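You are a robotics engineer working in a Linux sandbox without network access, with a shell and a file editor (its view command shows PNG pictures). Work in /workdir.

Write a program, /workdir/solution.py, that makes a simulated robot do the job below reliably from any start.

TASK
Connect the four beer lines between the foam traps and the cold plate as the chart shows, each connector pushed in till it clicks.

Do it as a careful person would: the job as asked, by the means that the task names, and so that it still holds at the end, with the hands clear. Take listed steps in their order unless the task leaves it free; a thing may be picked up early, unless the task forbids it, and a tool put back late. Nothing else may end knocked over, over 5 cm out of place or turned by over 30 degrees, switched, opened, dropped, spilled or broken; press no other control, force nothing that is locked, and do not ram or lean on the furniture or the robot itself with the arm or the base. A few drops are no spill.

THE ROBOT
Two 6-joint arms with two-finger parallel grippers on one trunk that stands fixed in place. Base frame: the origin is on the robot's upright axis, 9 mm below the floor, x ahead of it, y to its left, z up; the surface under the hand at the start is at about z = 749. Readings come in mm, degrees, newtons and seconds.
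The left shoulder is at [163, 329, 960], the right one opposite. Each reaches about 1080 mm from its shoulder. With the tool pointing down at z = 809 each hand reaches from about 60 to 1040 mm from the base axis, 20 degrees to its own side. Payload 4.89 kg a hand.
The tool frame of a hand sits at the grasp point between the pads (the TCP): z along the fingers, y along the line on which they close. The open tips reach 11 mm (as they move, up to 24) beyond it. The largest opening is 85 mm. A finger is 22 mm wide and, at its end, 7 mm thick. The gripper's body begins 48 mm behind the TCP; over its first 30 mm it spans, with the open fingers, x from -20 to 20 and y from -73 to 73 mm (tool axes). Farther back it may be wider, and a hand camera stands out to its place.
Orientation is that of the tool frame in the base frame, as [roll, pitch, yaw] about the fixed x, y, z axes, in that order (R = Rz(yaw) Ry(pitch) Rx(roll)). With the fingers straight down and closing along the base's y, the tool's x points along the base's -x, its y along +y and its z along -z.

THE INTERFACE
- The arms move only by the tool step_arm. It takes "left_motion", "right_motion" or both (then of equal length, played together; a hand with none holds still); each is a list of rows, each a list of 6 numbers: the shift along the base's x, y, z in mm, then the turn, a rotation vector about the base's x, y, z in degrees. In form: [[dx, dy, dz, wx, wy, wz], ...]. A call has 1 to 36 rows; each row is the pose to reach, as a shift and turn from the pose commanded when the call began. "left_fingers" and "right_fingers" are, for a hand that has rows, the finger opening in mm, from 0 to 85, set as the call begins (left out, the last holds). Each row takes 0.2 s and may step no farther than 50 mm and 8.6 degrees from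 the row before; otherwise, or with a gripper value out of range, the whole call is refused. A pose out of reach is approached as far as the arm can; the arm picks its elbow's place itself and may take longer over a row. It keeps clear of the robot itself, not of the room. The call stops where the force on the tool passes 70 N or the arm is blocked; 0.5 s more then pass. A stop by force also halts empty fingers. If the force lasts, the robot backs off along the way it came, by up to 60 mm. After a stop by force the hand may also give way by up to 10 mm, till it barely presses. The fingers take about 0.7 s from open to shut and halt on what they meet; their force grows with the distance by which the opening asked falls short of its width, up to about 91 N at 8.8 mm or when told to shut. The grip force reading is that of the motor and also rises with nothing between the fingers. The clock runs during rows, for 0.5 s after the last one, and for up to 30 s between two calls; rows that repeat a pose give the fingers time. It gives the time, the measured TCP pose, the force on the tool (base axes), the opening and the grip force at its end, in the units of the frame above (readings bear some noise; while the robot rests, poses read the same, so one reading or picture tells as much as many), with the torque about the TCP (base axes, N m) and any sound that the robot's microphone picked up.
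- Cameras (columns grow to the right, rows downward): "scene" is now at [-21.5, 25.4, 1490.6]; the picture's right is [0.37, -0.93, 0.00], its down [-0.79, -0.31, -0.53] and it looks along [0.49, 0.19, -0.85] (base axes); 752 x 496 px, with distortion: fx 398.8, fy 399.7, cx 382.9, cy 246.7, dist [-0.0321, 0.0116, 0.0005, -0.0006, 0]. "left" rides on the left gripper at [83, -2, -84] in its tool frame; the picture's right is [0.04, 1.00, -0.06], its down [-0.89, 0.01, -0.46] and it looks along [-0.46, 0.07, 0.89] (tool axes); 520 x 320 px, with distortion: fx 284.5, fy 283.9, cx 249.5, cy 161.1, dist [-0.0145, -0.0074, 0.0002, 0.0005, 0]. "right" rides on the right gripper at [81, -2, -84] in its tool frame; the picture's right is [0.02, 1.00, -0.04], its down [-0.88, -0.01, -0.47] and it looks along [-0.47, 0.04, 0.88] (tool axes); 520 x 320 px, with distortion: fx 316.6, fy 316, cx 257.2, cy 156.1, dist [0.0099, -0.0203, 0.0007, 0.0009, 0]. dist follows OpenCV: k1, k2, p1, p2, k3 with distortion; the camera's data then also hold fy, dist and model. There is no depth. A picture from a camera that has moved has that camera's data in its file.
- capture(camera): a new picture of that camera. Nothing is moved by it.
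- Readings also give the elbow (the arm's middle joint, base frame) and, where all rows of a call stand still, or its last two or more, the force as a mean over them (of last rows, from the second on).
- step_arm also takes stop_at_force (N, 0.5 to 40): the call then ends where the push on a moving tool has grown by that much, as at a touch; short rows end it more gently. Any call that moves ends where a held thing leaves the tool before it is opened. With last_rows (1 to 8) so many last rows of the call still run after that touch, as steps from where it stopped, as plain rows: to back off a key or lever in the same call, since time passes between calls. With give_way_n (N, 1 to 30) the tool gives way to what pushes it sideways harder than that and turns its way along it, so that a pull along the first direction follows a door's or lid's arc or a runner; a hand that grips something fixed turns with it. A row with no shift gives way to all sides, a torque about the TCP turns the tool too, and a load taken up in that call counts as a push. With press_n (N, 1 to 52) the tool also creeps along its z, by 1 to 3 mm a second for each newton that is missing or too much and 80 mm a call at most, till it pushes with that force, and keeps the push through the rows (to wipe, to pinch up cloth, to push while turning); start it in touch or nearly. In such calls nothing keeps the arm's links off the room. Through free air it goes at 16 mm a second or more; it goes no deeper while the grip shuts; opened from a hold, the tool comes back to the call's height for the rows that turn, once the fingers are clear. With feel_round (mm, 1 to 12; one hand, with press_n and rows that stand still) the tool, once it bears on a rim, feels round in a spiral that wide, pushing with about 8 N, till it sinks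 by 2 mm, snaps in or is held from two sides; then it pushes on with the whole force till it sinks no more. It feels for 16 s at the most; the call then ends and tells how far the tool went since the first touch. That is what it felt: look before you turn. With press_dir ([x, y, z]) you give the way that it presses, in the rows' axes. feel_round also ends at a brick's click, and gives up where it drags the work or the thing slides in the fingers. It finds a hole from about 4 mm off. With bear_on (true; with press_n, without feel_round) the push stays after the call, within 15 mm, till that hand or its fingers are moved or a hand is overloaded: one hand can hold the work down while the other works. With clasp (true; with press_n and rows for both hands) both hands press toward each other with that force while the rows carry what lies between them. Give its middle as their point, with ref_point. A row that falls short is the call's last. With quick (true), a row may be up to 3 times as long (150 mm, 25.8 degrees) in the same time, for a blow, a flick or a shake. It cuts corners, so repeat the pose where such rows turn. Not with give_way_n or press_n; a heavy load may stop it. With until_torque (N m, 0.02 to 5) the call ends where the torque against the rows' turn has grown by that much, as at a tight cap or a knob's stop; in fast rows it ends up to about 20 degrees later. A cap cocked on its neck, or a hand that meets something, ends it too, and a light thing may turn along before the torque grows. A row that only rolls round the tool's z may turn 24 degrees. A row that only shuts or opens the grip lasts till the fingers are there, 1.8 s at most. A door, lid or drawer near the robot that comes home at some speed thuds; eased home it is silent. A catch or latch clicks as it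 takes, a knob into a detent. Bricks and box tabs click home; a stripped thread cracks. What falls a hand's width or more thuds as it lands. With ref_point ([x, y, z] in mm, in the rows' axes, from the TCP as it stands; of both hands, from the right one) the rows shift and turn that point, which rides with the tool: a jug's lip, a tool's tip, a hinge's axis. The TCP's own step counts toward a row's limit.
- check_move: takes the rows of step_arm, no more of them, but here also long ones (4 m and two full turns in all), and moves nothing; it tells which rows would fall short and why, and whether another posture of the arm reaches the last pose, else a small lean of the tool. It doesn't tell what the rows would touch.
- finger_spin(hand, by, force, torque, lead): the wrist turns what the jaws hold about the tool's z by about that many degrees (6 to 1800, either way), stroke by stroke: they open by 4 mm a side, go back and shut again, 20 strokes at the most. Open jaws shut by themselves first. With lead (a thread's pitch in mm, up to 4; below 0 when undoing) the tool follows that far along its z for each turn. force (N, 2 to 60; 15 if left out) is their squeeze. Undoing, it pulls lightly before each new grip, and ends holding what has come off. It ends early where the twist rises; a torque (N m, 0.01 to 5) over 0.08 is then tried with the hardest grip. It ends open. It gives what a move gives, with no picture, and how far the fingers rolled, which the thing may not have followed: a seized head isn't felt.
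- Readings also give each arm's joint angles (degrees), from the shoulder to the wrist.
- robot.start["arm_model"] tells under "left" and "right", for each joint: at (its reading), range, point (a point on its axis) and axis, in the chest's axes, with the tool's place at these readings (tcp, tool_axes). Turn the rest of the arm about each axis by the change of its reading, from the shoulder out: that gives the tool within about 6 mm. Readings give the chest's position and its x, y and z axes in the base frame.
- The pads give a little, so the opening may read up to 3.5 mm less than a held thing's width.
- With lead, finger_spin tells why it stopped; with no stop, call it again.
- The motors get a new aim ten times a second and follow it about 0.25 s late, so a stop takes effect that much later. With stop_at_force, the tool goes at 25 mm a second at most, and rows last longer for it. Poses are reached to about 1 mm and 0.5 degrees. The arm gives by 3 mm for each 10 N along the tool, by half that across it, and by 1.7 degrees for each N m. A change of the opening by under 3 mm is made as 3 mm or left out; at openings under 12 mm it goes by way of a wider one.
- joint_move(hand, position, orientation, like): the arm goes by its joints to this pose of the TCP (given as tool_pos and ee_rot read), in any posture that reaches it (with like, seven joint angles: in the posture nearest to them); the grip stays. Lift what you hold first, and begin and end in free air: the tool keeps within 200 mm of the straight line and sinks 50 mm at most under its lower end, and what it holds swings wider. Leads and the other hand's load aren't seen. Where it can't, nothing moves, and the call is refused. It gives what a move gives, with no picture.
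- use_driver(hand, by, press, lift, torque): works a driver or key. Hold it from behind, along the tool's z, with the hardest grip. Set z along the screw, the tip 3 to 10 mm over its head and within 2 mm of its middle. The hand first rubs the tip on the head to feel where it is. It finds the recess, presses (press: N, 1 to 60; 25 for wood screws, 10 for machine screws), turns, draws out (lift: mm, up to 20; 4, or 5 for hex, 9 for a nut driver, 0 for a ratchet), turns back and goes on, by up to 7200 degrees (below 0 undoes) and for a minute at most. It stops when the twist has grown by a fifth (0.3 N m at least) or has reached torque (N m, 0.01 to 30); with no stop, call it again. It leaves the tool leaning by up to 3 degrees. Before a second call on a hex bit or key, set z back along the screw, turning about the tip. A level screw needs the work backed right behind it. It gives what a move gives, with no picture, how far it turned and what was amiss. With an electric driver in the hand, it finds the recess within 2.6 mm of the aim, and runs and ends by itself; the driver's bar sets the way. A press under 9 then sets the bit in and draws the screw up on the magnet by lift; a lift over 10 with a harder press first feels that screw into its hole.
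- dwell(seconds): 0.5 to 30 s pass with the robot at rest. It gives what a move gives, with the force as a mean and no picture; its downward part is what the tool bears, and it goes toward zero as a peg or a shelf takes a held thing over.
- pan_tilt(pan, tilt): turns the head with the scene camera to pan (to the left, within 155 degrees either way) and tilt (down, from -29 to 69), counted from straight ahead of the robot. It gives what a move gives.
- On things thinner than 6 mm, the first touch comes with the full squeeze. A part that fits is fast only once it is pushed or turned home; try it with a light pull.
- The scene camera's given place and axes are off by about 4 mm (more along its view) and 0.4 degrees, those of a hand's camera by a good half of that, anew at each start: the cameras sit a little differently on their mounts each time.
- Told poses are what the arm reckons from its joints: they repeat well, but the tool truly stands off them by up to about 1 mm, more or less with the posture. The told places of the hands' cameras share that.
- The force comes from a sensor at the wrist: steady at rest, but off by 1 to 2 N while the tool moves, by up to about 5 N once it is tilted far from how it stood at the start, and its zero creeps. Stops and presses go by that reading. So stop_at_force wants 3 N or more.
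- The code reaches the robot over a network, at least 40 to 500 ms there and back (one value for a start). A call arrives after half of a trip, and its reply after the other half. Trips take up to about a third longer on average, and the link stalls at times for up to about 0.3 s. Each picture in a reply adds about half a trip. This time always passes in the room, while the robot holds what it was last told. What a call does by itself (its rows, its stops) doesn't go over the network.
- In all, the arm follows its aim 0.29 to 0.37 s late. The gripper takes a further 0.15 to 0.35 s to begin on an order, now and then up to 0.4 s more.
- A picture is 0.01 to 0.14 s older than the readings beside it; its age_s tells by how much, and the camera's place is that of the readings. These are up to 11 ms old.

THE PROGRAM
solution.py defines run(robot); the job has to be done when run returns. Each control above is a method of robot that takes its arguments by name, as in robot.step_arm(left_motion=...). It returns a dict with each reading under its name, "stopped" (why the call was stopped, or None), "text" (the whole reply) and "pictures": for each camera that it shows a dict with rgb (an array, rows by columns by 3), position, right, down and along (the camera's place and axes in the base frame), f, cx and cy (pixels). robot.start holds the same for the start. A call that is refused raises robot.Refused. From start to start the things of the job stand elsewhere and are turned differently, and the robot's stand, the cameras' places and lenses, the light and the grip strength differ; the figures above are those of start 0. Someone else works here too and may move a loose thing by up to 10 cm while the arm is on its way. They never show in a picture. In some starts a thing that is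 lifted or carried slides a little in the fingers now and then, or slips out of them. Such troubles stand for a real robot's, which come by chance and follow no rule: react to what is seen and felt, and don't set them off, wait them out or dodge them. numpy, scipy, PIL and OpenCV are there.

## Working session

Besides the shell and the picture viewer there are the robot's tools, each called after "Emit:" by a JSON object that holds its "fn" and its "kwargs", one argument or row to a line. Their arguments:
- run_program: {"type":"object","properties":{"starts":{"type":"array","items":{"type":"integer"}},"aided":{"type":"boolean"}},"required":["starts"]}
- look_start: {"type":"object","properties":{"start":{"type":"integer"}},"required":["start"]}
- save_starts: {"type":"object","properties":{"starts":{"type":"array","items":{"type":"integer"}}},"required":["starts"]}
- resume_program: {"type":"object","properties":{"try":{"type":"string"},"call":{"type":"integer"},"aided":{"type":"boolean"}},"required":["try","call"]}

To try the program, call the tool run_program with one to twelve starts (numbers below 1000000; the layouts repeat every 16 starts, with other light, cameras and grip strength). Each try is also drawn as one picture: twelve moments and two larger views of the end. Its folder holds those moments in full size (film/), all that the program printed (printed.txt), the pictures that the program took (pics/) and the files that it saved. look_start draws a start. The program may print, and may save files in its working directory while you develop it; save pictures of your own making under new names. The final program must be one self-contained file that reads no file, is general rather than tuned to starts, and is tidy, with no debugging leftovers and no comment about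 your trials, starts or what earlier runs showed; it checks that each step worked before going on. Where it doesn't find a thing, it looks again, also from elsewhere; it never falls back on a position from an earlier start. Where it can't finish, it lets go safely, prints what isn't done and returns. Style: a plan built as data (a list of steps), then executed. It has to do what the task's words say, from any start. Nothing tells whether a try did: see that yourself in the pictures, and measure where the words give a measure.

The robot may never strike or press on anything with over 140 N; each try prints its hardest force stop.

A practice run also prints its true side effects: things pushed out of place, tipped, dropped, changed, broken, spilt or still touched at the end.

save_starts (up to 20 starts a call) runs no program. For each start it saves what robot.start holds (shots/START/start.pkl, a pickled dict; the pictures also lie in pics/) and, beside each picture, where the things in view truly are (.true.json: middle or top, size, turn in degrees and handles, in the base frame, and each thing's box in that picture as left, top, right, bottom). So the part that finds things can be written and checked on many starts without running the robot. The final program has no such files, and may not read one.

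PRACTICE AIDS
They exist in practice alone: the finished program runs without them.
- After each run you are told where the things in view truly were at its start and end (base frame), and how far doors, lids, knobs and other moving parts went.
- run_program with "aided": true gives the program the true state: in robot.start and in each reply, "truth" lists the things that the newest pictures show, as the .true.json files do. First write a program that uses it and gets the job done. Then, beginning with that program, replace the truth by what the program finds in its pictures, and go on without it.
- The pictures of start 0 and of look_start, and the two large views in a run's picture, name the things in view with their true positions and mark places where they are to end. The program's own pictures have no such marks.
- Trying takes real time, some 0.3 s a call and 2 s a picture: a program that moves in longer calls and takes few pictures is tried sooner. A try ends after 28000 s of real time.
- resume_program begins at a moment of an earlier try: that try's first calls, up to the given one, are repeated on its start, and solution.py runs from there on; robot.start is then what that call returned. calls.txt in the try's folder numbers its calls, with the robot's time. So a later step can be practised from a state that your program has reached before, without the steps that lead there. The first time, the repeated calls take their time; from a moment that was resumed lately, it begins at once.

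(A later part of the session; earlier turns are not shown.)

```bash
cd /workdir && cat src/70_job.py
```

```text
# ----------------------------------------------------------------------------------------- job

ROUNDS = 12
SEARCH = [(0, 0), (2, 0), (-2, 0), (0, 2), (0, -2), (4, 0), (-4, 0), (2, 2), (2, -2), (-2, 2),
          (-2, -2), (6, 0), (-6, 0)]


@dataclass
class Step:
    words: str
    action: object
    arguments: tuple = ()


def execute(steps):
    for step in steps:
        print('STEP', step.words)
        try:
            step.action(*step.arguments)
        except Trouble as trouble:
            raise Trouble(f"could not {step.words}: {trouble}") from None


class Job:
    def __init__(self, robot):
        self.robot, self.arms = robot, Arms(robot)
        self.rig = self.planner = self.top = None
        self.lines, self.held, self.table_chroma = {}, {}, {}

    def use_rig(self, traps, plate):
        self.rig = Rig(traps, plate)
        self.planner = Planner(self.arms, self.rig)

    def partner(self, end):
        return next(other for other in self.lines[end.colour] if other is not end)

    # moving about

    def make_room(self, hand, path):
        other = OTHER[hand]
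        if not all(self.planner.hands_apart({hand: pose, other: self.arms.aim[other]}) for pose in path):
            if other in self.held:
                raise Trouble("the other hand is in the way")
            self.travel(other, self.planner.aside(other), 85, alone=True)

    def route(self, hand, goal, gap):
        """Three poses that lead to the goal, clear of the blocks and within reach, or None."""
        start, inward = self.arms.aim[hand], self.rig.frame.inward
        for up, back in ((0, 0), (0, 30), (45, 0), (45, 45), (100, 0), (100, -40), (100, 70), (170, 0)):
            detour = up * UP - back * inward
            path = [start.toward(goal, share).shifted(detour) for share in (0.1, 0.9)] + [goal]
            if self.planner.way_fits(hand, path, gap) and self.arms.can_follow(hand, path):
                return path
        return None

    def travel(self, hand, goal, gap, alone=False):
        """Take an empty hand to a pose through free air; its fingers open only on arrival."""
        narrow = min(gap, round(self.arms.gap(hand)))
        path = self.route(hand, goal, narrow)
        if path is None:
            raise Trouble(f"the {hand} hand finds no free way")
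        if not alone:
            self.make_room(hand, path)
        stopped = self.arms.go(hand, *path, fingers=narrow)
        if stopped or np.linalg.norm(self.arms.pose(hand).position - goal.position) > 8:
            self.arms.aim[hand] = self.arms.pose(hand)
            raise Trouble(f"the {hand} hand did not arrive ({stopped})")
        if gap > narrow + 3:
            self.arms.set_fingers(hand, gap)

    def park(self, shift=(0.0, 0.0)):
        for hand in HANDS:
            goal = self.planner.overview(hand, shift)
            if np.abs(self.arms.aim[hand].row_to(goal)).max() > 3 or self.arms.gap(hand) < 80:
                self.travel(hand, goal, 85)

    def rise(self, hand, gap):
        """Open the fingers and draw them up, clear of what they held."""
        self.held.pop(hand, None)
        self.arms.set_fingers(hand, gap)
        clear = self.arms.aim[hand].drawn_back(18)
        height = self.rig.frame.local(clear.position)[2]
        self.arms.go(hand, clear, clear.shifted(max(125 - height, 0) * UP), step=20)

    # looking

    def find_rig(self):
        height = TABLE_GUESS + SOCKET_HEIGHT
        pair = find_row_pair(View(self.robot.start["pictures"]["scene"]), height)
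        for left, right, head in (([0, 0, 150], [0, 0, 150], None), ([0, 0, 0], [0, -220, 0], None),
                                  ([0, 0, 0], [0, 0, 0], (15, 48)), ([60, -60, 100], [0, 0, 0], (30, 55)),
                                  ([0, 0, 0], [-60, -100, 80], (-5, 45))):
            if pair is None:
                self.arms.move({hand: [self.arms.aim[hand].shifted(shift)]
                                for hand, shift in zip(HANDS, (left, right))})
                if head:
                    self.robot.pan_tilt(pan=head[0], tilt=head[1])
                pair = find_row_pair(self.arms.look("scene"), height)
        if pair is None:
            raise Trouble("no two rows of four sockets are in sight")
        self.use_rig(*pair)
        self.arms.move({hand: [self.planner.overview(hand)] for hand in HANDS})

    def measure_row(self, hand):
        """Fit the sockets' places, and the camera's seat on the hand, to views from several sides."""
        row, sightings, error = self.rig.rows[hand], [], np.inf
        stands = [(0, 0, 300), (40, 0, 300), (-40, 0, 300), (0, 25, 320), (0, -25, 320), (0, 0, 220),
                  (25, 15, 280), (-25, 15, 280), (20, 0, 250), (-20, 0, 250), (0, 10, 350)]
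        for number, (yaw, roll, distance) in enumerate(stands):
            if number > 5 and len(sightings) >= 20:
                break
            axes = tool_axes(row.heading + yaw, LEAN, roll)
            poses = [self.arms.viewpoint(hand, row.point(0, left, 0), axes, distance, 29)
                     for left in (0, -50, 50, -100)]
            try:
                self.travel(hand, next(p for p in poses if self.planner.fits(hand, p, 20, 12.0)), 20)
            except (StopIteration, Trouble):
                continue
            view = self.arms.look(hand)
            seen = [row] if len(sightings) >= 7 else [
                r for r in find_rows(view, row.middle[2]) if np.linalg.norm(r.middle - row.middle) < 35]
            if seen:
                pixels = [socket_pixel(view, seen[0], socket) for socket in seen[0].sockets]
                sightings += [(view, k, pixel) for k, pixel in enumerate(pixels) if pixel is not None]
            if len(sightings) >= 7:
                row, self.arms.correction[hand], error = fit_row(sightings, row)
        print(hand, number, len(sightings), row.middle, round(row.heading, 1), round(row.pitch, 2), round(error, 2))
        if len(sightings) < 10 or error > 0.6:
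            raise Trouble("the views of the sockets do not agree")
        self.use_rig(*{**self.rig.rows, hand: row}.values())
        self.travel(hand, self.planner.overview(hand), 85)

    def chart_views(self):
        frame = self.rig.frame
        for left, distance, yaw in ((-70, 430, 0), (-70, 520, 0), (-30, 470, 20), (-110, 380, 10)):
            for lean in (22, 30, 40):
                pose = self.arms.viewpoint("right", frame.point(CHART_SETBACK, left, 130),
                                           tool_axes(frame.heading + yaw, lean), distance, 22)
                if self.route("right", pose, 85):
                    self.travel("right", pose, 85)
                    yield self.arms.look("right")
                    break
            self.travel("right", self.planner.aside("right"), 85)
            yield self.arms.look("scene")

    def learn_chart(self):
        chart = next(filter(None, (read_chart(view, self.rig.frame) for view in self.chart_views())), None)
        if chart is None:
            raise Trouble("no view shows its eight dots")
        self.lines = {colour: [End(colour, hand, socket) for hand, socket in zip(HANDS, sockets)]
                      for colour, sockets in chart.items()}
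        print(chart)

    def draw(self, top, camera, view):
        fingers = [self.arms.pose(hand).to_base(finger_points(self.arms.gap(hand), side))
                   for hand in HANDS for side in (-1, 1)]
        self.table_chroma[camera] = top.add(view, self.rig.outlines() + fingers,
                                            self.table_chroma.get(camera))

    def survey(self, shift):
        """Look down on the table with both hands and find the ends that are still loose."""
        self.park(shift)
        self.top = TopView(self.rig.frame, *WORK_AREA, 2.0)
        for hand in HANDS:
            self.draw(self.top, hand, self.arms.look(hand))
        for ends in self.lines.values():
            if not all(end.plugged for end in ends):
                self.find_ends(ends)

    def plugged_piece(self, end):
        centre = self.rig.socket(end.hand, end.socket) - BARREL_LENGTH / 2 * self.rig.frame.inward
        return Piece(end.colour, np.r_[centre[:2], self.rig.table + BARREL_RADIUS],
                     self.rig.frame.heading, 1.0)

    def loose_connectors(self, top, colour):
        """The connectors of a colour that lie about, each with its tube."""
        home = [self.plugged_piece(end).centre for end in self.lines[colour] if end.plugged]
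        found = [(piece, top.follow(piece)) for piece in top.connectors(colour)[:4]
                 if all(np.linalg.norm(piece.centre - place) > 30 for place in home)]
        return [(piece, tube) for piece, tube in found if len(tube) >= 3]

    def find_ends(self, ends):
        """Start at a plugged end or the clearest connector; the other end lies where its tube leads."""
        loose = [end for end in ends if not end.plugged]
        seen = sorted(self.loose_connectors(self.top, ends[0].colour),
                      key=lambda pair: -pair[0].score - len(pair[1]) / 50)
        if len(loose) == 1:
            found, tube = [], self.top.follow(self.plugged_piece(self.partner(loose[0])))
        else:
            found, seen, tube = seen[:1], seen[1:], seen[0][1] if seen else []
        if tube:
            rest = TUBE_LENGTH - len(tube) * TUBE_STEP + 70
            seen = [pair for pair in seen if np.linalg.norm(pair[0].centre - tube[-1].centre) < rest]
        if len(tube) > 10:
            seen.append((None, [replace(piece, heading=piece.heading + 180) for piece in tube[:8:-1]]))
        found += seen[:1]
        found.sort(key=lambda pair: -self.rig.frame.local((pair[0] or pair[1][0]).centre)[1])
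        if len(found) < len(loose):
            found = [(None, [])] * len(loose)
        for end, (connector, tube) in zip(loose, found):
            end.connector, end.tube = connector, tube
            print(' ', end.colour, end.hand, connector and (self.rig.frame.local(connector.centre), round(wrap(connector.heading - self.rig.frame.heading)), round(float(connector.score), 2)), len(tube))

    def look_closely(self, grip):
        """Hover over a grip, see how the end lies now, and give the grip that suits that."""
        end, hand = grip.end, grip.hand
        for _ in range(3):
            self.travel(hand, grip.hover, 36)
            middle = self.rig.frame.local(grip.piece.centre)[:2]
            top = TopView(self.rig.frame, middle - 140, middle + 140, 1.0)
            self.draw(top, hand, self.arms.look(hand))
            if grip.piece.radius == TUBE_RADIUS:
                piece = top.tube_near(grip.piece)
            else:
                piece = min((piece for piece, _ in self.loose_connectors(top, end.colour)), default=None,
                            key=lambda piece: np.linalg.norm(piece.centre - grip.piece.centre))
                end.connector = piece
            better = piece and self.planner.best_grip(end, piece, top, grip.firm, [hand])
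            print('  close', piece and (piece.centre, (piece.centre - grip.piece.centre), round(wrap(piece.heading - grip.piece.heading)), round(float(piece.score), 2)), better and (better.lean, better.gap, round(better.cost, 1)), TRUTH(end.colour))
            if not better:
                end.misses.append(((piece or grip.piece).centre, grip.firm))
                raise Trouble("there is no room for the fingers" if piece else "it is not there")
            if (np.linalg.norm(piece.centre - grip.piece.centre) < 15
                    and np.linalg.norm(turn_between(grip.pose.axes, better.pose.axes)) < 20):
                return better
            grip = better
        raise Trouble("it is somewhere else at each look")

    # handling

    def take(self, planned):
        grip = self.look_closely(planned)
        arms, hand, piece = self.arms, grip.hand, grip.piece
        arms.go(hand, grip.near.shifted(40 * UP), grip.near, fingers=grip.gap, step=20)
        arms.settle(hand, grip.near, 0.8)
        arms.go(hand, grip.pose, step=3, stop_at_force=7)
        short = arms.pose(hand).position[2] - grip.pose.position[2]
        if short < (2.5 if grip.firm else 10):
            arms.go(hand, grip.pose if short < 2.5 else arms.aim[hand],
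                    fingers=0 if piece.radius > TUBE_RADIUS else 3.5)
            arms.go(hand, arms.aim[hand])
        gap, pose = arms.gap(hand), arms.pose(hand)
        print('  took', round(short, 1), gap, arms.force(hand), np.array(grip.pose.row_to(pose)))
        least, most = (13.5, 17.5) if grip.firm else (4.6, 2 * piece.radius + 3)
        if not least < gap < most:
            grip.end.misses.append((piece.centre, grip.firm))
            self.rise(hand, grip.gap)
            raise Trouble(f"the fingers stand {gap:.0f} mm apart, {short:.0f} mm above their place")
        across = unit(pose.axes[:, 1] * [1, 1, 0])
        centre = piece.centre - across * pose.to_tool(piece.centre)[1] / (across @ pose.axes[:, 1])
        if grip.firm:
            centre[2] = self.rig.table + gap / 2
            DEV['ctx'] = (grip.end.colour, grip.lean, pose.to_tool(centre)); arms.look(hand)
        self.held[hand] = replace(grip, pose=pose, piece=replace(piece, centre=centre))

    def check_grips(self):
        for hand, grip in list(self.held.items()):
            if self.arms.gap(hand) < (13 if grip.firm else 4.4):
                raise Trouble(f"{grip.end} has slipped; the fingers are {self.arms.gap(hand):.0f} mm apart")

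    def haul(self, paths):
        """Move hands that hold a line, and stop if it pulls."""
        stopped = self.arms.move(paths, step=25, stop_at_force=16)
        self.check_grips()
        if stopped:
            raise Trouble(f"the line does not come along ({stopped})")

    def lift(self, hands, height):
        """Draw held ends back from under whatever lies on their pins, and raise them."""
        paths = {}
        for hand in hands:
            grip, pose = self.held[hand], self.arms.aim[hand]
            up = max(grip.pose.position[2] + height - pose.position[2], 0.0) * UP
            for back in (14 * (up[2] > height - 5), 0):
                paths[hand] = [pose.shifted(share * up - back * ahead(grip.piece.heading))
                               for share in (0.25, 1.0)]
                if self.planner.way_fits(hand, paths[hand], 16):
                    break
        self.haul(paths)

    def loop(self, colour):
        return self.rig.loop(*(end.socket for end in self.lines[colour]))

    def lay_down(self, hand):
        """Lift the held end clear, trail it onto a free part of the table and let go."""
        grip, other = self.held[hand], self.partner(self.held[hand].end)
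        anchor = self.plugged_piece(other) if other.plugged else other.connector or other.tube[0]
        anchor = self.arms.aim[OTHER[hand]].position if OTHER[hand] in self.held else anchor.centre
        loops = np.vstack([self.loop(colour) for colour in COLOURS if colour != other.colour])
        places = self.planner.resting_poses(grip, self.top, anchor,
                                            other.plugged or OTHER[hand] in self.held, loops)
        height = 55 + 0.8 * grip.lead
        self.lift([hand], height)
        for pose, way in itertools.islice(places, 25):
            above = pose.shifted(height * UP + 0.6 * grip.lead * way)
            path = self.route(hand, above, 16)
            if path:
                print('  lay', self.rig.frame.local(pose.position + grip.lead * way), np.array(grip.pose.row_to(pose)))
                self.make_room(hand, path)
                self.haul({hand: path})
                self.arms.go(hand, pose.shifted(0.7 * UP), step=5, stop_at_force=8)
                self.rise(hand, grip.gap)
                grip.end.moved_clear = True
                return
        raise Trouble("there is no free place for it")

    def carry(self):
        """Lift the held ends and turn them toward their sockets."""
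        self.lift(list(self.held), CARRY_HEIGHT)
        goals = {hand: self.planner.standby(self.mouth(hand)) for hand in self.held}
        if len(goals) == 2:
            while not self.planner.hands_apart({**goals, "right": goals["right"].shifted(40 * self.rig.frame.left)}):
                goals["right"] = goals["right"].shifted(-15 * self.rig.frame.left)
        paths = {hand: self.route(hand, goal, 16) for hand, goal in goals.items()}
        if not all(paths.values()):
            raise Trouble("there is no free way to the sockets")
        if len(paths) == 1:
            self.make_room(*next(iter(paths.items())))
        self.haul(paths)

    def mouth(self, hand):
        pose = self.planner.mouth(self.held[hand])
        if pose is None:
            raise Trouble("the socket is out of reach with this grip")
        return pose

    def push(self, hand, mouth):
        """Push the pin at the socket. Gives whether it clicked, and how far it went in."""
        arms, inward = self.arms, self.rig.frame.inward

        def depth():
            return (arms.pose(hand).position - mouth.position) @ inward

        arms.sounds.clear()
        beyond = mouth.shifted((PIN_LENGTH + 24) * inward)
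        arms.go(hand, beyond, step=1.7, stop_at_force=5)
        touch = depth()
        arms.go(hand, beyond, step=1.7, stop_at_force=22)
        print('  push', round(touch, 1), round(depth(), 1), arms.force(hand), arms.sounds, self.rig.frame.local(arms.pose(hand).position) - self.rig.frame.local(mouth.position))
        entered = depth() - touch > 1.8 or depth() > 6
        for force in (30, 40, 48, 55, 55):
            if arms.heard("snap") or not entered:
                break
            missing = force + arms.force(hand) @ inward
            arms.go(hand, arms.aim[hand].shifted(missing / STIFFNESS * inward), step=2.5)
            print('  push+', round(depth(), 1), arms.force(hand), arms.sounds)
        return arms.heard("snap"), entered

    def plug(self, hand):
        arms, inward, end = self.arms, self.rig.frame.inward, self.held[hand].end
        mouth = self.mouth(hand)
        self.haul({hand: [self.planner.standby(mouth), mouth.shifted(-9 * inward)]})
        g = self.held[hand]; DEV['ctx'] = (end.colour, g.lean, g.pose.to_tool(g.piece.centre)); arms.look(hand)
        print('  held', arms.pose(hand).to_base(DEV['ctx'][2]), TRUTH(end.colour), arms.force(hand))
        across = mouth.axes[:, 1]
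        for up, left in SEARCH:
            aimed = mouth.shifted(up * np.cross(inward, across) + left * across)
            arms.go(hand, aimed.shifted(-6 * inward))
            arms.settle(hand, aimed.shifted(-6 * inward), 0.4)
            self.check_grips()
            clicked, entered = self.push(hand, aimed)
            if clicked and self.holds_fast(hand):
                self.rise(hand, 28)
                end.plugged = True
                self.rig.add_plug(hand, end.socket)
                self.travel(hand, self.planner.overview(hand), 85, alone=True)
                return
            arms.go(hand, aimed.shifted(-6 * inward), step=6)
        raise Trouble("it does not click")

    def holds_fast(self, hand):
        """Try the connector with a light pull, and leave the hand at rest on it."""
        arms, inward = self.arms, self.rig.frame.inward
        home = arms.pose(hand).position
        rest = arms.aim[hand].shifted((home - arms.aim[hand].position) @ inward * inward)
        arms.go(hand, rest.shifted(-3 * inward), step=4)
        gave = (home - arms.pose(hand).position) @ inward
        print('  pull', round(gave, 1), arms.force(hand), arms.sounds)
        arms.go(hand, rest.shifted(inward))
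        return gave < 1.6 and not arms.heard("pop")

    def free_hands(self):
        """Lay down whatever is held, or failing that lower it where it is, and let go."""
        for hand in list(self.held):
            if self.arms.gap(hand) < 4.4:
                self.rise(hand, 20)
            else:
                self.held[hand].firm = False
        for hand in list(self.held):
            try:
                self.lay_down(hand)
            except Trouble:
                if hand in self.held and self.arms.gap(hand) > 4.4:
                    drop = self.arms.aim[hand].position[2] - self.held[hand].pose.position[2] - 2
                    self.arms.go(hand, self.arms.aim[hand].shifted(-drop * UP), step=4, stop_at_force=6)
                self.rise(hand, 28)

    # deciding

    def in_the_way(self, ends):
        """The loose connectors of other lines that this line's loop would cover."""
        return [end for end in self.loose_ends() if end.colour != ends[0].colour and end.connector
                and np.linalg.norm(self.loop(ends[0].colour) - end.connector.centre, axis=1).min() < 27]

    def line_cost(self, loose):
        """A line that is half done goes first, then those by the faces and those that lie on top."""
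        frame, colour = self.rig.frame, loose[0].colour
        tube = np.array([piece.centre for end in loose for piece in end.tube])
        nearest = max(frame.local((end.connector or end.tube[0]).centre)[0] for end in loose)
        above = {end.colour for end in self.loose_ends()} - {colour}
        covered = sum(self.top.at(self.top.paint[name], tube).sum() for name in above) / len(loose)
        return (-frame.local(tube)[:, 0].mean() / 30 - 6 * (nearest > -60) + min(covered, 4)
                + 2 * sum(len(end.misses) for end in loose) - 10 * (len(loose) == 1))

    def line_plan(self, ends):
        """The cost and the steps of the next thing to do for a line, or None if there is none."""
        loose = [end for end in ends if not end.plugged]
        if not loose or not all(end.tube for end in loose):
            return None
        grips = [self.planner.firm_grip(end, self.top) for end in loose]
        shifts = [self.planner.any_grip(end, self.top) for end, grip in zip(loose, grips) if not grip]
        shifts += filter(None, [self.planner.any_grip(end, self.top) for end in self.in_the_way(ends)
                                if not end.moved_clear and not end.misses])
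        cost = self.line_cost(loose) + sum(grip.cost / 2 for grip in grips + shifts if grip)
        cost += sum(3 if grip else 12 for grip in shifts) + 2 * len(self.in_the_way(ends))
        print('  plan', ends[0].colour, round(cost, 1), [g and (g.lean, round(g.cost, 1)) for g in grips], [g and (g.hand, g.piece.radius, g.lean, round(g.cost, 1)) for g in shifts])
        if any(shifts):
            grip = min(filter(None, shifts), key=lambda grip: grip.cost)
            return cost, [Step(f"take {grip.end}", self.take, (grip,)),
                          Step(f"lay {grip.end} in the clear", self.lay_down, (grip.hand,))]
        grips = [grip for grip in grips if grip]
        if len(grips) == 2 and not self.planner.hands_apart({grip.hand: grip.pose for grip in grips}):
            grips = grips[:1]
        steps = [Step(f"take {grip.end}", self.take, (grip,)) for grip in grips]
        steps += [Step(f"carry the {ends[0].colour} line to its sockets", self.carry)]
        steps += [Step(f"push home {grip.end}", self.plug, (grip.hand,)) for grip in grips]
        return (cost, steps) if grips else None

    def loose_ends(self):
        return [end for ends in self.lines.values() for end in ends if not end.plugged]

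    def connect_lines(self):
        shifts = itertools.cycle([(-30, -40), (40, -20), (0, -70), (0, 0)])
        shift = (0, 0)
        for _ in range(ROUNDS):
            try:
                self.survey(shift)
                if not self.loose_ends():
                    return
                plans = list(filter(None, map(self.line_plan, self.lines.values())))
                if plans:
                    execute(min(plans, key=lambda plan: plan[0])[1])
                else:
                    shift = next(shifts)
            except Trouble as trouble:
                print(f"Trying again: {trouble}")
                self.free_hands()
        raise Trouble("there were too many tries")


def run(robot):
    job = Job(robot)
    plan = [Step("find the foam traps and the cold plate", job.find_rig),
            Step("measure the foam traps' sockets", job.measure_row, ("left",)),
            Step("measure the cold plate's sockets", job.measure_row, ("right",)),
            Step("read the chart", job.learn_chart),
            Step("connect the lines", job.connect_lines)]
    try:
        execute(plan)
        print("All four lines are connected as the chart shows.")
    except (Trouble, robot.Refused) as trouble:
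        job.free_hands()
        left_over = ", ".join(map(str, job.loose_ends())) if job.lines else "all four lines"
        print(f"Stopped: {trouble}. Not connected: {left_over}.")
```

```bash
cd /workdir && cat src/30_shapes.py src/50_arms.py
```

```text
# -------------------------------------------------------------------------------------- shapes

@dataclass
class Pose:
    position: np.ndarray
    axes: np.ndarray

    def shifted(self, shift):
        return Pose(self.position + shift, self.axes)

    def drawn_back(self, distance):
        return self.shifted(-distance * self.axes[:, 2])

    def to_base(self, points):
        return np.asarray(points, float) @ self.axes.T + self.position

    def to_tool(self, points):
        return (np.asarray(points, float) - self.position) @ self.axes

    def toward(self, other, share):
        return Pose(self.position + share * (other.position - self.position),
                    turn(share * turn_between(self.axes, other.axes)) @ self.axes)

    def row_to(self, other):
        return np.r_[other.position - self.position, turn_between(self.axes, other.axes)].tolist()


def pose_with(axes, tool_point, place):
    """The pose with these axes that brings a point of the tool frame to a place."""
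    return Pose(place - axes @ np.asarray(tool_point, float), axes)


def corners(low, high):
    return np.array(list(itertools.product(*zip(low, high))), float)


def tip_reach(gap):
    """How far the finger tips stand beyond the TCP at this opening."""
    return np.interp(gap, [16, 26, 36, 60, 85], [24.4, 23.9, 23.0, 19.0, 11.0])


def finger_points(gap, side):
    """Points on the outline of one finger and its links, in the tool frame."""
    heights = [-48, -27, -12, 2, tip_reach(gap)]
    z = np.linspace(heights[0], heights[-1], 14)
    half_width = np.interp(z, heights, [20, 20, 12, 11, 11])
    thickness = np.interp(z, heights, [39, 31, 16, 9, 7])
    return np.vstack([np.c_[x * half_width, side * (gap / 2 + y * thickness), z]
                      for x in (-1, 1) for y in (0, 1)])


@functools.lru_cache(maxsize=None)
def hand_points(gap):
    """Points on the outline of a gripper with its camera and wrist, in the tool frame."""
    body = [corners((-20, -65, -78), (20, 65, -62)), corners((68, -18, -112), (102, 18, -72))]
    rings = [radius * ahead(angle) + z * UP for angle in range(0, 360, 30)
             for radius, z in ((42, -85), (42, -115), (48, -145), (48, -180))]
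    return np.vstack([finger_points(gap, -1), finger_points(gap, 1)] + body + rings)


class Rig:
    """The two blocks. Its frame lies on the table between them, in the plane of their faces."""

    def __init__(self, traps, plate):
        self.rows = {"left": traps, "right": plate}
        self.scale = (traps.pitch + plate.pitch) / (2 * SOCKET_PITCH)
        middle = (traps.middle + plate.middle) / 2
        self.table = middle[2] - self.scale * SOCKET_HEIGHT
        self.frame = Row(np.r_[middle[:2], self.table], heading_of(traps.middle - plate.middle) - 90)
        self.blocks = [self.box(row, 0, BLOCK_HALF_WIDTH, BLOCK_HEIGHT) for row in (traps, plate)]
        self.blocks.append(self.box(traps, TRAP_SETBACK, TRAP_HALF_WIDTH, TRAP_HEIGHT))
        self.plugs = {}

    def box(self, row, setback, half_width, height):
        foot = self.frame.local(row.middle) * [1, 1, 0]
        return (foot + self.scale * np.array([setback, -half_width, -20]),
                foot + self.scale * np.array([BLOCK_DEPTH, half_width, height]))

    def socket(self, hand, number):
        return np.r_[self.rows[hand].sockets[number, :2], self.table + self.scale * SOCKET_HEIGHT]

    def clearance(self, points):
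        """The least distance from points to the blocks and to what is plugged into them."""
        local = self.frame.local(points)
        return min(np.linalg.norm(local - np.clip(local, low, high), axis=-1).min()
                   for low, high in self.blocks + list(self.plugs.values()))

    def add_plug(self, hand, number):
        mouth = self.frame.local(self.socket(hand, number))
        self.plugs[hand, number] = mouth + [-45, -9, -60], mouth + [0, 9, 9]

    def outlines(self):
        grid = np.array(list(itertools.product(np.linspace(0, 1, 9), repeat=3)))
        return [self.frame.point(*(high + grid * (low * [1, 1, 0] - high)).T) for low, high in self.blocks]

    def loop(self, trap, socket):
        """About where a line will lie on the table when it is plugged in at both ends."""
        first, second = (self.frame.local(self.socket(*end))[1] for end in zip(HANDS, (trap, socket)))
        across, out, _ = ahead(np.arange(1, 180, 2)).T
        depth = 0.53 * TUBE_LENGTH - 0.42 * (first - second)
        return self.frame.point(-25 - (depth + 15) * out ** 0.75,
                                (first + second + (first - second) * across) / 2, BARREL_RADIUS)


# ---------------------------------------------------------------------------------------- arms

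STIFFNESS = 3.0


class Linkage:
    """Where an arm's wrist stands for a pose of its tool, from the robot's arm model."""

    def __init__(self, model, chest):
        points = np.array(model["point"]) + chest
        tcp, tool_z = np.array(model["tcp"]) + chest, np.array(model["tool_axes"][2])
        self.base = points[0]
        self.shoulder = np.r_[points[0, :2], points[1, 2]]
        self.hand_length = (tcp - points[5]) @ tool_z
        centre = tcp - self.hand_length * tool_z
        self.wrist_length = np.linalg.norm(centre - points[5])
        across = np.array(model["axis"][1])
        across *= np.sign(across @ np.cross(UP, centre - self.base))
        self.wrist_offset = (centre - self.base) @ across
        self.forearm_offset = (points[4] - self.base) @ across
        self.length = sum(np.linalg.norm(np.cross(points[b] - points[a], across))
                          for a, b in ((1, 3), (3, 4)))

    def wrist(self, pose):
        """The wrist's centre and the end of the forearm."""
        centre = pose.position - self.hand_length * pose.axes[:, 2]
        radius = max(np.hypot(*(centre - self.base)[:2]), abs(self.wrist_offset))
        heading = heading_of(centre - self.base) - np.degrees(np.arcsin(self.wrist_offset / radius))
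        across = ahead(heading + 90)
        forward = unit(np.cross(pose.axes[:, 2], across))
        return centre, (centre - self.wrist_length * forward
                        + (self.forearm_offset - self.wrist_offset) * across)

    def reaches(self, pose):
        """Neither folded against its own base nor stretched straight."""
        centre, forearm = self.wrist(pose)
        return (np.hypot(*(centre - self.base)[:2]) > 228
                and np.linalg.norm(centre - self.shoulder) > 290
                and np.linalg.norm(forearm - self.base) < self.length - 6)


def nearest_on(path, pose):
    """The pose on a path that lies nearest to a pose."""
    weights, nearest = np.array([1, 1, 1, 0.3, 0.3, 0.3]), []
    for first, second in zip(path, path[1:]):
        leg, offset = weights * first.row_to(second), weights * first.row_to(pose)
        share = np.clip(offset @ leg / (leg @ leg + 1e-9), 0, 1)
        nearest.append((np.linalg.norm(offset - share * leg), first.toward(second, share)))
    return min(nearest, key=lambda pair: pair[0])[1]


class Arms:
    """Moves the hands through poses and keeps the newest readings and sounds."""

    def __init__(self, robot):
        self.robot, self.reading, self.sounds = robot, robot.start, []
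        self.aim = {hand: self.pose(hand) for hand in HANDS}
        self.correction = {camera: np.zeros(6) for camera in HANDS + ("scene",)}
        chest = np.array(robot.start["chest position"])
        self.linkage = {hand: Linkage(robot.start["arm_model"][hand], chest) for hand in HANDS}
        self.eye = {hand: self.pose(hand).to_tool(robot.start["pictures"][hand]["position"])
                    for hand in HANDS}

    def pose(self, hand):
        axes = Rotation.from_euler("xyz", self.reading[hand + "_ee_rot"], degrees=True)
        return Pose(np.array(self.reading[hand + "_tool_pos"], float), axes.as_matrix())

    def force(self, hand):
        return np.array(self.reading[hand + "_ft_force"], float)

    def gap(self, hand):
        return float(self.reading[hand + "_finger_gap"])

    def heard(self, sound):
        return any(sound in noise for noise in self.sounds)

    def look(self, camera):
        picture = self.robot.capture(camera=camera)["pictures"][camera]
        return View(picture, self.correction[camera])

    def viewpoint(self, hand, target, axes, distance, angle=17.0):
        """The pose whose camera sees the target this far off, this many degrees from the tool's z."""
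        sight = np.array([-np.sin(np.radians(angle)), 0.0, np.cos(np.radians(angle))])
        return pose_with(axes, self.eye[hand] + distance * sight, target)

    def can_follow(self, hand, path):
        rows = [self.aim[hand].row_to(pose) for pose in path]
        try:
            return "short" not in self.robot.check_move(**{hand + "_motion": rows})["text"]
        except self.robot.Refused:
            return False

    def move(self, paths, fingers=None, step=40.0, **options):
        """Take each hand through its poses, in step with the other. Gives why it stopped, or None."""
        rows = {hand: [] for hand in paths}
        last = {hand: self.aim[hand] for hand in paths}
        for leg in zip(*paths.values()):
            goals = dict(zip(paths, leg))
            spans = np.array([last[hand].row_to(goal) for hand, goal in goals.items()])
            count = int(np.ceil(max(np.linalg.norm(spans[:, :3], axis=1).max() / step,
                                    np.linalg.norm(spans[:, 3:], axis=1).max() / 7.0, 1.0)))
            for hand, goal in goals.items():
                rows[hand] += [last[hand].toward(goal, (i + 1) / count) for i in range(count)]
            last = goals
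        options.update({hand + "_fingers": float(gap) for hand, gap in (fingers or {}).items()})
        for first in range(0, len(next(iter(rows.values()))), 24):
            stopped = self.play({hand: rows[hand][first:first + 24] for hand in rows}, options)
            if stopped:
                return stopped
        return None

    def play(self, rows, options):
        motions = {hand + "_motion": [self.aim[hand].row_to(pose) for pose in poses]
                   for hand, poses in rows.items()}
        self.reading = self.robot.step_arm(**motions, **options)
        if self.reading.get("heard"):
            self.sounds.append(str(self.reading["heard"]))
        stopped = self.reading["stopped"]
        for hand, poses in rows.items():
            if not stopped:
                self.aim[hand] = poses[-1]
            elif "row's line" in stopped:
                self.aim[hand] = nearest_on([self.aim[hand]] + poses, self.pose(hand))
            else:
                self.aim[hand] = self.pose(hand)
        return stopped

    def go(self, hand, *path, fingers=None, **options):
        return self.move({hand: path}, None if fingers is None else {hand: fingers}, **options)

    def set_fingers(self, hand, gap):
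        self.go(hand, self.aim[hand], fingers=gap)

    def settle(self, hand, goal, within):
        """In free air, take out what is left between the measured pose and the goal."""
        for _ in range(3):
            error = np.array(self.pose(hand).row_to(goal))
            if np.linalg.norm(error[:3]) < within and np.linalg.norm(error[3:]) < 1.5 * within:
                break
            aim = self.aim[hand]
            self.go(hand, Pose(aim.position + 0.8 * error[:3], turn(0.6 * error[3:]) @ aim.axes))
        self.aim[hand] = self.pose(hand)
```

```bash
cd /workdir && cat src/60_grips.py; cat dev/devwrap.py dev/t_close.py dev/sum.sh dev/lib.py dev/ed.py
```

```text
# --------------------------------------------------------------------------------------- grips

LEAN = 11.0
CARRY_HEIGHT = 75.0


@dataclass
class End:
    """One end of a line: its hand and socket, how it was last seen, and where grips failed."""
    colour: str
    hand: str
    socket: int
    plugged: bool = False
    moved_clear: bool = False
    connector: Piece = None
    tube: list = field(default_factory=list)
    misses: list = field(default_factory=list)

    def __str__(self):
        return f"the {self.colour} line's connector for {SOCKET_NAMES[self.hand][self.socket]}"

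    def missed(self, piece, firm):
        return sum(firm == was_firm and np.linalg.norm(piece.centre - place) < 12
                   for place, was_firm in self.misses)


@dataclass
class Grip:
    """A way to take a piece. Only a firm one, square on the barrel, will do for plugging in."""
    end: End
    hand: str
    piece: Piece
    firm: bool
    lean: float
    gap: float
    pose: Pose
    cost: float

    @property
    def near(self):
        return self.pose.drawn_back(16)

    @property
    def hover(self):
        return self.near.shifted(85 * UP)

    @property
    def lead(self):
        """How much of the line hangs between the fingers and the barrel."""
        if self.piece.radius > TUBE_RADIUS:
            return 0.0
        seen = self.end.connector
        return min(np.linalg.norm(seen.centre - self.piece.centre), 130.0) if seen else 130.0

    @property
    def tip(self):
        """The tip of the connector's pin, in the tool frame."""
        return self.pose.to_tool(self.piece.point(BARREL_LENGTH / 2 + PIN_LENGTH))


def grip_pose(piece, offset, heading, lean, roll):
    """The pose that has the piece between the pads, with the finger tips just off the table."""
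    axes = tool_axes(heading, lean, roll)
    tips = corners((-11, -piece.radius - 7, tip_reach(0)), (11, piece.radius + 7, tip_reach(0)))
    depth = (piece.radius + (tips @ axes[2]).min() - 0.3) / axes[2, 2]
    return pose_with(axes, [0, 0, depth], piece.point(*offset))


def landings(piece, top, firm):
    """Where the fingers can come down beside a piece: (cost, offset, opening, perched).

    Perched fingers stand on other tubes and reach only the upper half of a barrel.
    """
    clutter = top.others(piece.colour) * top.seen
    bulky, loosely = top.bulky(clutter), not firm and piece.radius > TUBE_RADIUS
    for along in (-1.5, 12, -12) if loosely else (-1.5,):
        for room, across, cost in ((14, 0, 0.0), (6, 0, 0.5), (7, 3, 1.2), (7, -3, 1.2)):
            a, b = np.meshgrid(np.arange(-12, 12.1), piece.radius + np.arange(1.5, room / 2 + 7.5))
            under = piece.point(along + np.r_[a, a], across + np.r_[b, -b])
            area, cost = top.at(clutter, under).sum(), cost + abs(along) / 12
            if area < 60:
                yield cost + area / 20, (along, across), 2 * piece.radius + room, False
            elif loosely and top.at(bulky, under).sum() < 30:
                yield cost + 3.0, (along, across), 2 * piece.radius + room, True


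class Planner:
    """Chooses poses that the arms reach and that keep clear of the blocks and the wall."""

    def __init__(self, arms, rig):
        self.arms, self.rig, self.frame = arms, rig, rig.frame

    def fits(self, hand, pose, gap, margin=2.5):
        linkage, wall = self.arms.linkage[hand], WORK_AREA[1][1]
        if not linkage.reaches(pose):
            return False
        if self.frame.local(np.array(linkage.wrist(pose)))[:, 1].max() > wall - 76:
            return False
        points = pose.to_base(hand_points(gap))
        return (self.frame.local(points)[:, 1].max() < wall
                and self.rig.clearance(points) > margin)

    def way_fits(self, hand, path, gap):
        """The same for a way from the hand's present pose, but for its very beginning."""
        poses = [self.arms.aim[hand]] + list(path)
        return all(self.fits(hand, first.toward(second, share), gap)
                   for first, second in zip(poses, poses[1:]) for share in np.arange(1, 9) / 8)

    def hands_apart(self, poses):
        """Whether two poses, one for each hand, leave room between the grippers and wrists."""
        spines = []
        for hand, pose in poses.items():
            centre, forearm = self.arms.linkage[hand].wrist(pose)
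            spines.append(np.vstack([np.linspace(pose.position, centre, 6), forearm,
                                     pose.to_base([50, 0, -90])]))
        return np.linalg.norm(spines[0][:, None] - spines[1], axis=2).min() > 165

    def overview(self, hand, shift=(0.0, 0.0)):
        """A pose from which a hand's camera sees its half of the table between open fingers."""
        for lean, left in itertools.product((-17, -10, -3, 4, 12), (170, 145, 120)):
            target = self.frame.point(shift[0] - 150, SIDE[hand] * left + shift[1], 0)
            pose = self.arms.viewpoint(hand, target, tool_axes(self.frame.heading, lean), 410)
            if self.fits(hand, pose, 85):
                return pose
        raise Trouble(f"the {hand} hand cannot get above the lines")

    def aside(self, hand):
        """A pose in which a hand leaves the table to the other."""
        overview = self.overview(hand)
        for left, inward in itertools.product((230, 0), (0, -80, -160)):
            shift = inward * self.frame.inward + SIDE[hand] * left * self.frame.left
            pose = overview.shifted(shift + (0 if left else 180) * UP)
            if self.fits(hand, pose, 85):
                return pose
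        return overview

    def mouth(self, grip):
        """The pose that has the held pin's tip at the mouth of its socket, or None."""
        socket, inward = self.rig.socket(grip.hand, grip.end.socket), self.frame.inward
        for roll in (0, 6, 12, -6, 18, -12, 24, 30):
            pose = pose_with(tool_axes(self.frame.heading, grip.lean, roll), grip.tip, socket)
            poses = pose.shifted(-9 * inward), self.standby(pose), pose.shifted(PIN_LENGTH * inward)
            pushed = pose.shifted((PIN_LENGTH + 10) * inward)
            if (all(self.fits(grip.hand, p, 16, 0.0) for p in poses)
                    and self.arms.linkage[grip.hand].reaches(pushed)):
                return pose
        return None

    def standby(self, mouth):
        return mouth.shifted(-22 * self.frame.inward + 45 * UP)

    def best_grip(self, end, piece, top, firm, hands):
        """The cheapest grip on a piece that the hand can reach with room for its fingers."""
        if firm:
            stances = itertools.product(hands, (0,), (LEAN, 16, 21, 26), (0, 6, -6, 11, -11))
        else:
            rolls = (0, 8, 16, 23, 30, 36) if piece.radius > TUBE_RADIUS else (0, 8, 16)
            stances = itertools.product(hands, (0, 180), (LEAN, 0, 22, -11, 33),
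                                        sorted({side * roll for roll in rolls for side in (-1, 1)}))
        options = sorted((cost + abs(lean - LEAN) / 12 + abs(roll) / 8 + back / 180 + 2 * (hand != end.hand),
                          hand, piece.heading + back, lean, roll, offset, gap)
                         for (hand, back, lean, roll), (cost, offset, gap, perched)
                         in itertools.product(stances, landings(piece, top, firm))
                         if not perched or (lean == 0 and abs(roll) < 10))
        for cost, hand, heading, lean, roll, offset, gap in options:
            grip = Grip(end, hand, piece, firm, lean, gap, grip_pose(piece, offset, heading, lean, roll),
                        cost + 3 * end.missed(piece, firm))
            if (abs(wrap(heading - self.frame.heading)) <= 150
                    and all(self.fits(hand, pose, gap) for pose in (grip.pose, grip.near, grip.hover))
                    and (not firm or self.mouth(grip))):
                return grip
        return None

    def firm_grip(self, end, top):
        if end.connector is None or end.missed(end.connector, True):
            return None
        return self.best_grip(end, end.connector, top, True, [end.hand])

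    def any_grip(self, end, top, hands=HANDS):
        """A grip by which an end can be laid elsewhere: on its barrel, or on the tube near it."""
        pieces = [(0.0, end.connector)] if end.connector else []
        pieces += [(3.0 + k * TUBE_STEP / 30, piece) for k, piece in enumerate(end.tube[:40])
                   if k % 2 == 0 and piece.score > 0.4]
        best = None
        for extra, piece in pieces:
            if best and best.cost <= extra:
                break
            grip = self.best_grip(end, piece, top, False, hands)
            if grip and (best is None or grip.cost + extra < best.cost):
                best = replace(grip, cost=grip.cost + extra)
        return best

    def resting_poses(self, grip, top, anchor, tied, loops):
        """Poses that lay a held end on bare table where a firm grip will fit, the nearest first.

        The anchor is where the line's other end is, tied there or not; the loops are where other
        lines will lie. Each pose comes with the way that the connector will point.
        """
        piece, hand, lead = grip.piece, grip.end.hand, grip.lead
        room = ndimage.distance_transform_edt(np.pad(top.others(piece.colour) < 0.5, 1))
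        room = room[1:-1, 1:-1] * top.cell
        x, y, way = (a.ravel() for a in np.meshgrid(np.arange(-215, -50, 12), np.arange(-290, 291, 12),
                                                    SIDE[hand] * np.arange(-30, 136, 15)))
        centres, headings = self.frame.point(x, y, BARREL_RADIUS), way + self.frame.heading
        free = np.min([top.at(room, centres + along * ahead(headings)) + slack
                       for along, slack in ((-45, 16), (-25, 8), (-10, 0), (10, 0), (30, 8))], axis=0)
        places = centres - lead * ahead(headings) + (piece.radius - BARREL_RADIUS) * UP
        turns, moves = wrap(headings - piece.heading), np.linalg.norm(places - piece.centre, axis=1)
        span = np.linalg.norm(centres - anchor, axis=1)
        costs = (moves / 60 + abs(turns) / 35 + abs(abs(way) - 90) / 90 + (36 - free).clip(0) / 5
                 + (span - 470).clip(0) / (4 if tied else 70) + (330 - span).clip(0) / 60 + 3 * (moves < 20)
                 + (120 - SIDE[hand] * y).clip(0) / 80 + (42 - cKDTree(loops).query(centres)[0]).clip(0) / 6)
        for k in np.argsort(costs)[:4000]:
            spin = turn(turns[k] * UP)
            pose = Pose(places[k] + spin @ (grip.pose.position - piece.centre), spin @ grip.pose.axes)
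            laid = Piece(piece.colour, centres[k], headings[k], 1.0)
            if (abs(wrap(heading_of(-pose.axes[:, 0]) - self.frame.heading)) <= 155
                    and all(self.fits(hand, grip_pose(laid, (0, 0), laid.heading, 16, 0).shifted(shift), 30, 8.0)
                            for shift in (0 * UP, -12 * self.frame.inward))
                    and all(self.fits(grip.hand, pose.shifted(up * UP), grip.gap) for up in (0, 100))):
                yield pose, ahead(headings[k])




# ---- development wrapper
import pickle as _pk, sys as _sys, traceback as _tb, builtins as _bi
DEV = {'tag': ''}
np.set_printoptions(precision=1, suppress=True, linewidth=200)
_out = open('out.txt', 'w')
def print(*a, **k):
    _bi.print(f"[{DEV.get('n',0)}]", *a, file=_out, flush=True)
def TRUTH(c):
    return [(t['centre'], t.get('tilt')) for t in (DEV.get('truth') or []) if t['name'] == c + ' connector']
np.set_printoptions(legacy='1.25')
class _Proxy:
    def __init__(s, r):
        s._r = r; s.start = r.start; s.Refused = r.Refused; s.log = []; s.calls = []; s.last = r.start
    def __getattr__(s, name):
        f = getattr(s._r, name)
        def call(**kw):
            DEV['n'] = DEV.get('n', 0) + 1
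            r = f(**kw)
            st = []; fr = _sys._getframe(1)
            while fr and fr.f_code.co_name != 'run':
                st.append(fr.f_code.co_name); fr = fr.f_back
            st = [x for x in st if x not in ('look', 'play', 'move', 'go') and x[0] != '<']
            if name == 'capture':
                job = DEV.get('job'); c = kw['camera']; DEV['truth'] = r.get('truth')
                s.log.append(dict(tag=f"#{DEV['n']} {DEV['tag']} " + '/'.join(st[:2]), kind=DEV['tag'], stack=st, n=DEV['n'], cam=c, pic=r['pictures'][c], truth=r.get('truth'), ctx=DEV.get('ctx'),
                                  corr=job.arms.correction[c].copy() if job else np.zeros(6),
                                  read={k: v for k, v in s.last.items() if k not in ('pictures', 'arm_model', 'truth', 'text')}))
            elif 'left_tool_pos' in r:
                s.last = r
                s.calls.append(dict(n=DEV['n'], name=name, stack=st, kw={k: (v[-1] if 'motion' in k else v) for k, v in kw.items()},
                                    read={k: v for k, v in r.items() if k not in ('pictures', 'arm_model', 'truth', 'text')}))
            return r
        return call
_init = Job.__init__
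def _job_init(self, *a, **k):
    _init(self, *a, **k); DEV['job'] = self
Job.__init__ = _job_init
_run = run
def run(robot):
    p = _Proxy(robot)
    try:
        _run(p)
    except Exception:
        print('CRASH', _tb.format_exc()); _bi.print('CRASH')
    job = DEV.get('job')
    _pk.dump(p.log, open('log.pkl', 'wb'))
    _pk.dump(dict(calls=p.calls, rows={h: (r.middle, r.heading, r.pitch) for h, r in job.rig.rows.items()}, corr=job.arms.correction,
                  table=getattr(job, 'table', None), chart=getattr(job, 'chart', None)), open('info.pkl', 'wb'))
# t_close.py RUN n1 n2 ... : picture and its top view, by call number
from lib import *
d=sys.argv[1]; L,I,rig=load_run(d); ims=[]; tc={}
for e in [e for e in L if 'survey' in e['stack']][:2]:
    tc[e['cam']]=TopView(rig.frame,*WORK_AREA,2.0).add(View(e['pic'],e['corr']),hiding(e['read'],rig))
for n in map(int,sys.argv[2:]):
    e=min(L,key=lambda e:abs(e['n']-n)); v=View(e['pic'],e['corr'])
    if 'survey' in e['stack']:
        top=TopView(rig.frame,*WORK_AREA,2.0); sc=1.34
        for f in L:
            if 'survey' in f['stack'] and abs(f['n']-e['n'])<=1: top.add(View(f['pic'],f['corr']),hiding(f['read'],rig),tc[f['cam']])
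    else:
        m=rig.frame.local(pose_of(e['read'],e['cam']).position)[:2]; top=TopView(rig.frame,m-140,m+140,1.0); sc=1.14
        top.add(v,hiding(e['read'],rig),tc[e['cam']])
    im=e['pic']['rgb'][::-1,::-1,::-1].copy(); cv2.putText(im,e['tag'],(4,312),0,.45,(0,255,255))
    ims+=[im,draw_top(top,[p for c in COLOURS for p in top.connectors(c)],sc=sc)]
sheet(ims,'dev/s.png',4,0.9)
#!/bin/sh
# short summary of runs
for d in "$@"; do echo "== $d  $(tail -1 $d/out.txt | cut -c1-200)"; grep -h "Trying\|CRASH\|Error\|STEP lay" $d/out.txt | cut -c1-230; echo "   pushes: $(grep -h '  push' $d/out.txt | awk '{printf "%s%s ", ($2=="push+"?"+":""), ($0~/snap/?"S":"-")}')"; done
import glob,sys,pickle,json,os
sys.path.insert(0,'/workdir/dev')
exec(compile(''.join(open(f).read() for f in sorted(glob.glob('/workdir/src/*.py'))),'src','exec'))
from sheet import sheet
np.set_printoptions(precision=1,suppress=True,linewidth=170,legacy='1.25')
def shots(): return sorted(int(p.split('/')[-2]) for p in glob.glob('/workdir/shots/*/start.pkl'))
def shot(i): return pickle.load(open(f'/workdir/shots/{i}/start.pkl','rb'))
def truth(i):
    seen={}
    for f in glob.glob(f'/workdir/shots/{i}/pics/*.true.json'):
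        for t in json.load(open(f))['things']:
            if 'centre' in t: seen[(t['name'],tuple(t['centre']))]=t
    return list(seen.values())
def rect(v,P):
    m=v.project(P).astype('f4'); return cv2.remap(np.clip(v.rgb,0,255).astype('u1')[:,:,::-1],m[...,0],m[...,1],cv2.INTER_CUBIC)
_rows=pickle.load(open('/workdir/dev/rows.pkl','rb'))
def rig_of(i):
    (a,_),(b,_)=_rows[i]; return Row((a+b)/2,heading_of(a-b)-90)
def pose_of(read,hand):
    return Pose(np.array(read[hand+'_tool_pos'],float),Rotation.from_euler('xyz',read[hand+'_ee_rot'],degrees=True).as_matrix())
def hiding(read,rig):
    return rig.outlines()+[pose_of(read,h).to_base(finger_points(read[h+'_finger_gap'],s)) for h in HANDS for s in(-1,1)]
BGR=dict(red=(0,0,255),yellow=(0,255,255),blue=(255,80,0),white=(255,255,255))
def draw_top(top,pieces=(),T=(),sc=1.5):
    im=(top.seen*60)[...,None]*np.array([.6,1,.6])+ (top.clutter.clip(0,1)*top.seen)[...,None]*np.array([60,-30,60])
    for c in COLOURS: im=im*(1-top.paint[c][...,None])+top.paint[c][...,None]*np.array(BGR[c])
    im=cv2.resize(im.clip(0,255).astype('u1')[::-1,::-1],None,fx=sc,fy=sc)
    def px(p):
        i=(top.frame.local(p)[:2]-top.low)/top.cell; return (int(im.shape[1]-(i[1]+.5)*sc),int(im.shape[0]-(i[0]+.5)*sc))
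    for p in pieces:
        cv2.line(im,px(p.centre),px(p.point(35)),(0,255,0),1); cv2.circle(im,px(p.centre),2,(0,160,0),-1); cv2.putText(im,f'{p.score:.2f}',px(p.point(0,14)),0,.35,BGR[p.colour])
    for p in T: cv2.circle(im,px(p.centre),1,(0,0,0) if p.score>.4 else (0,255,0),-1)
    return im
def load_run(d):
    L=pickle.load(open(d+'/log.pkl','rb')); I=pickle.load(open(d+'/info.pkl','rb'))
    return L,I,Rig(*[Row(*I['rows'][h]) for h in HANDS])
def ed(f,*pairs):
    f='/workdir/'+f; s=open(f).read()
    for p in pairs:
        if len(p)==2:
            assert s.count(p[0])==1,(f,s.count(p[0]),p[0]); s=s.replace(*p)
        else:
            a=s.index(p[0]); b=s.index(p[1],a+1) if p[1] else len(s); s=s[:a]+p[2]+s[b:]
    open(f,'w').write(s)
```

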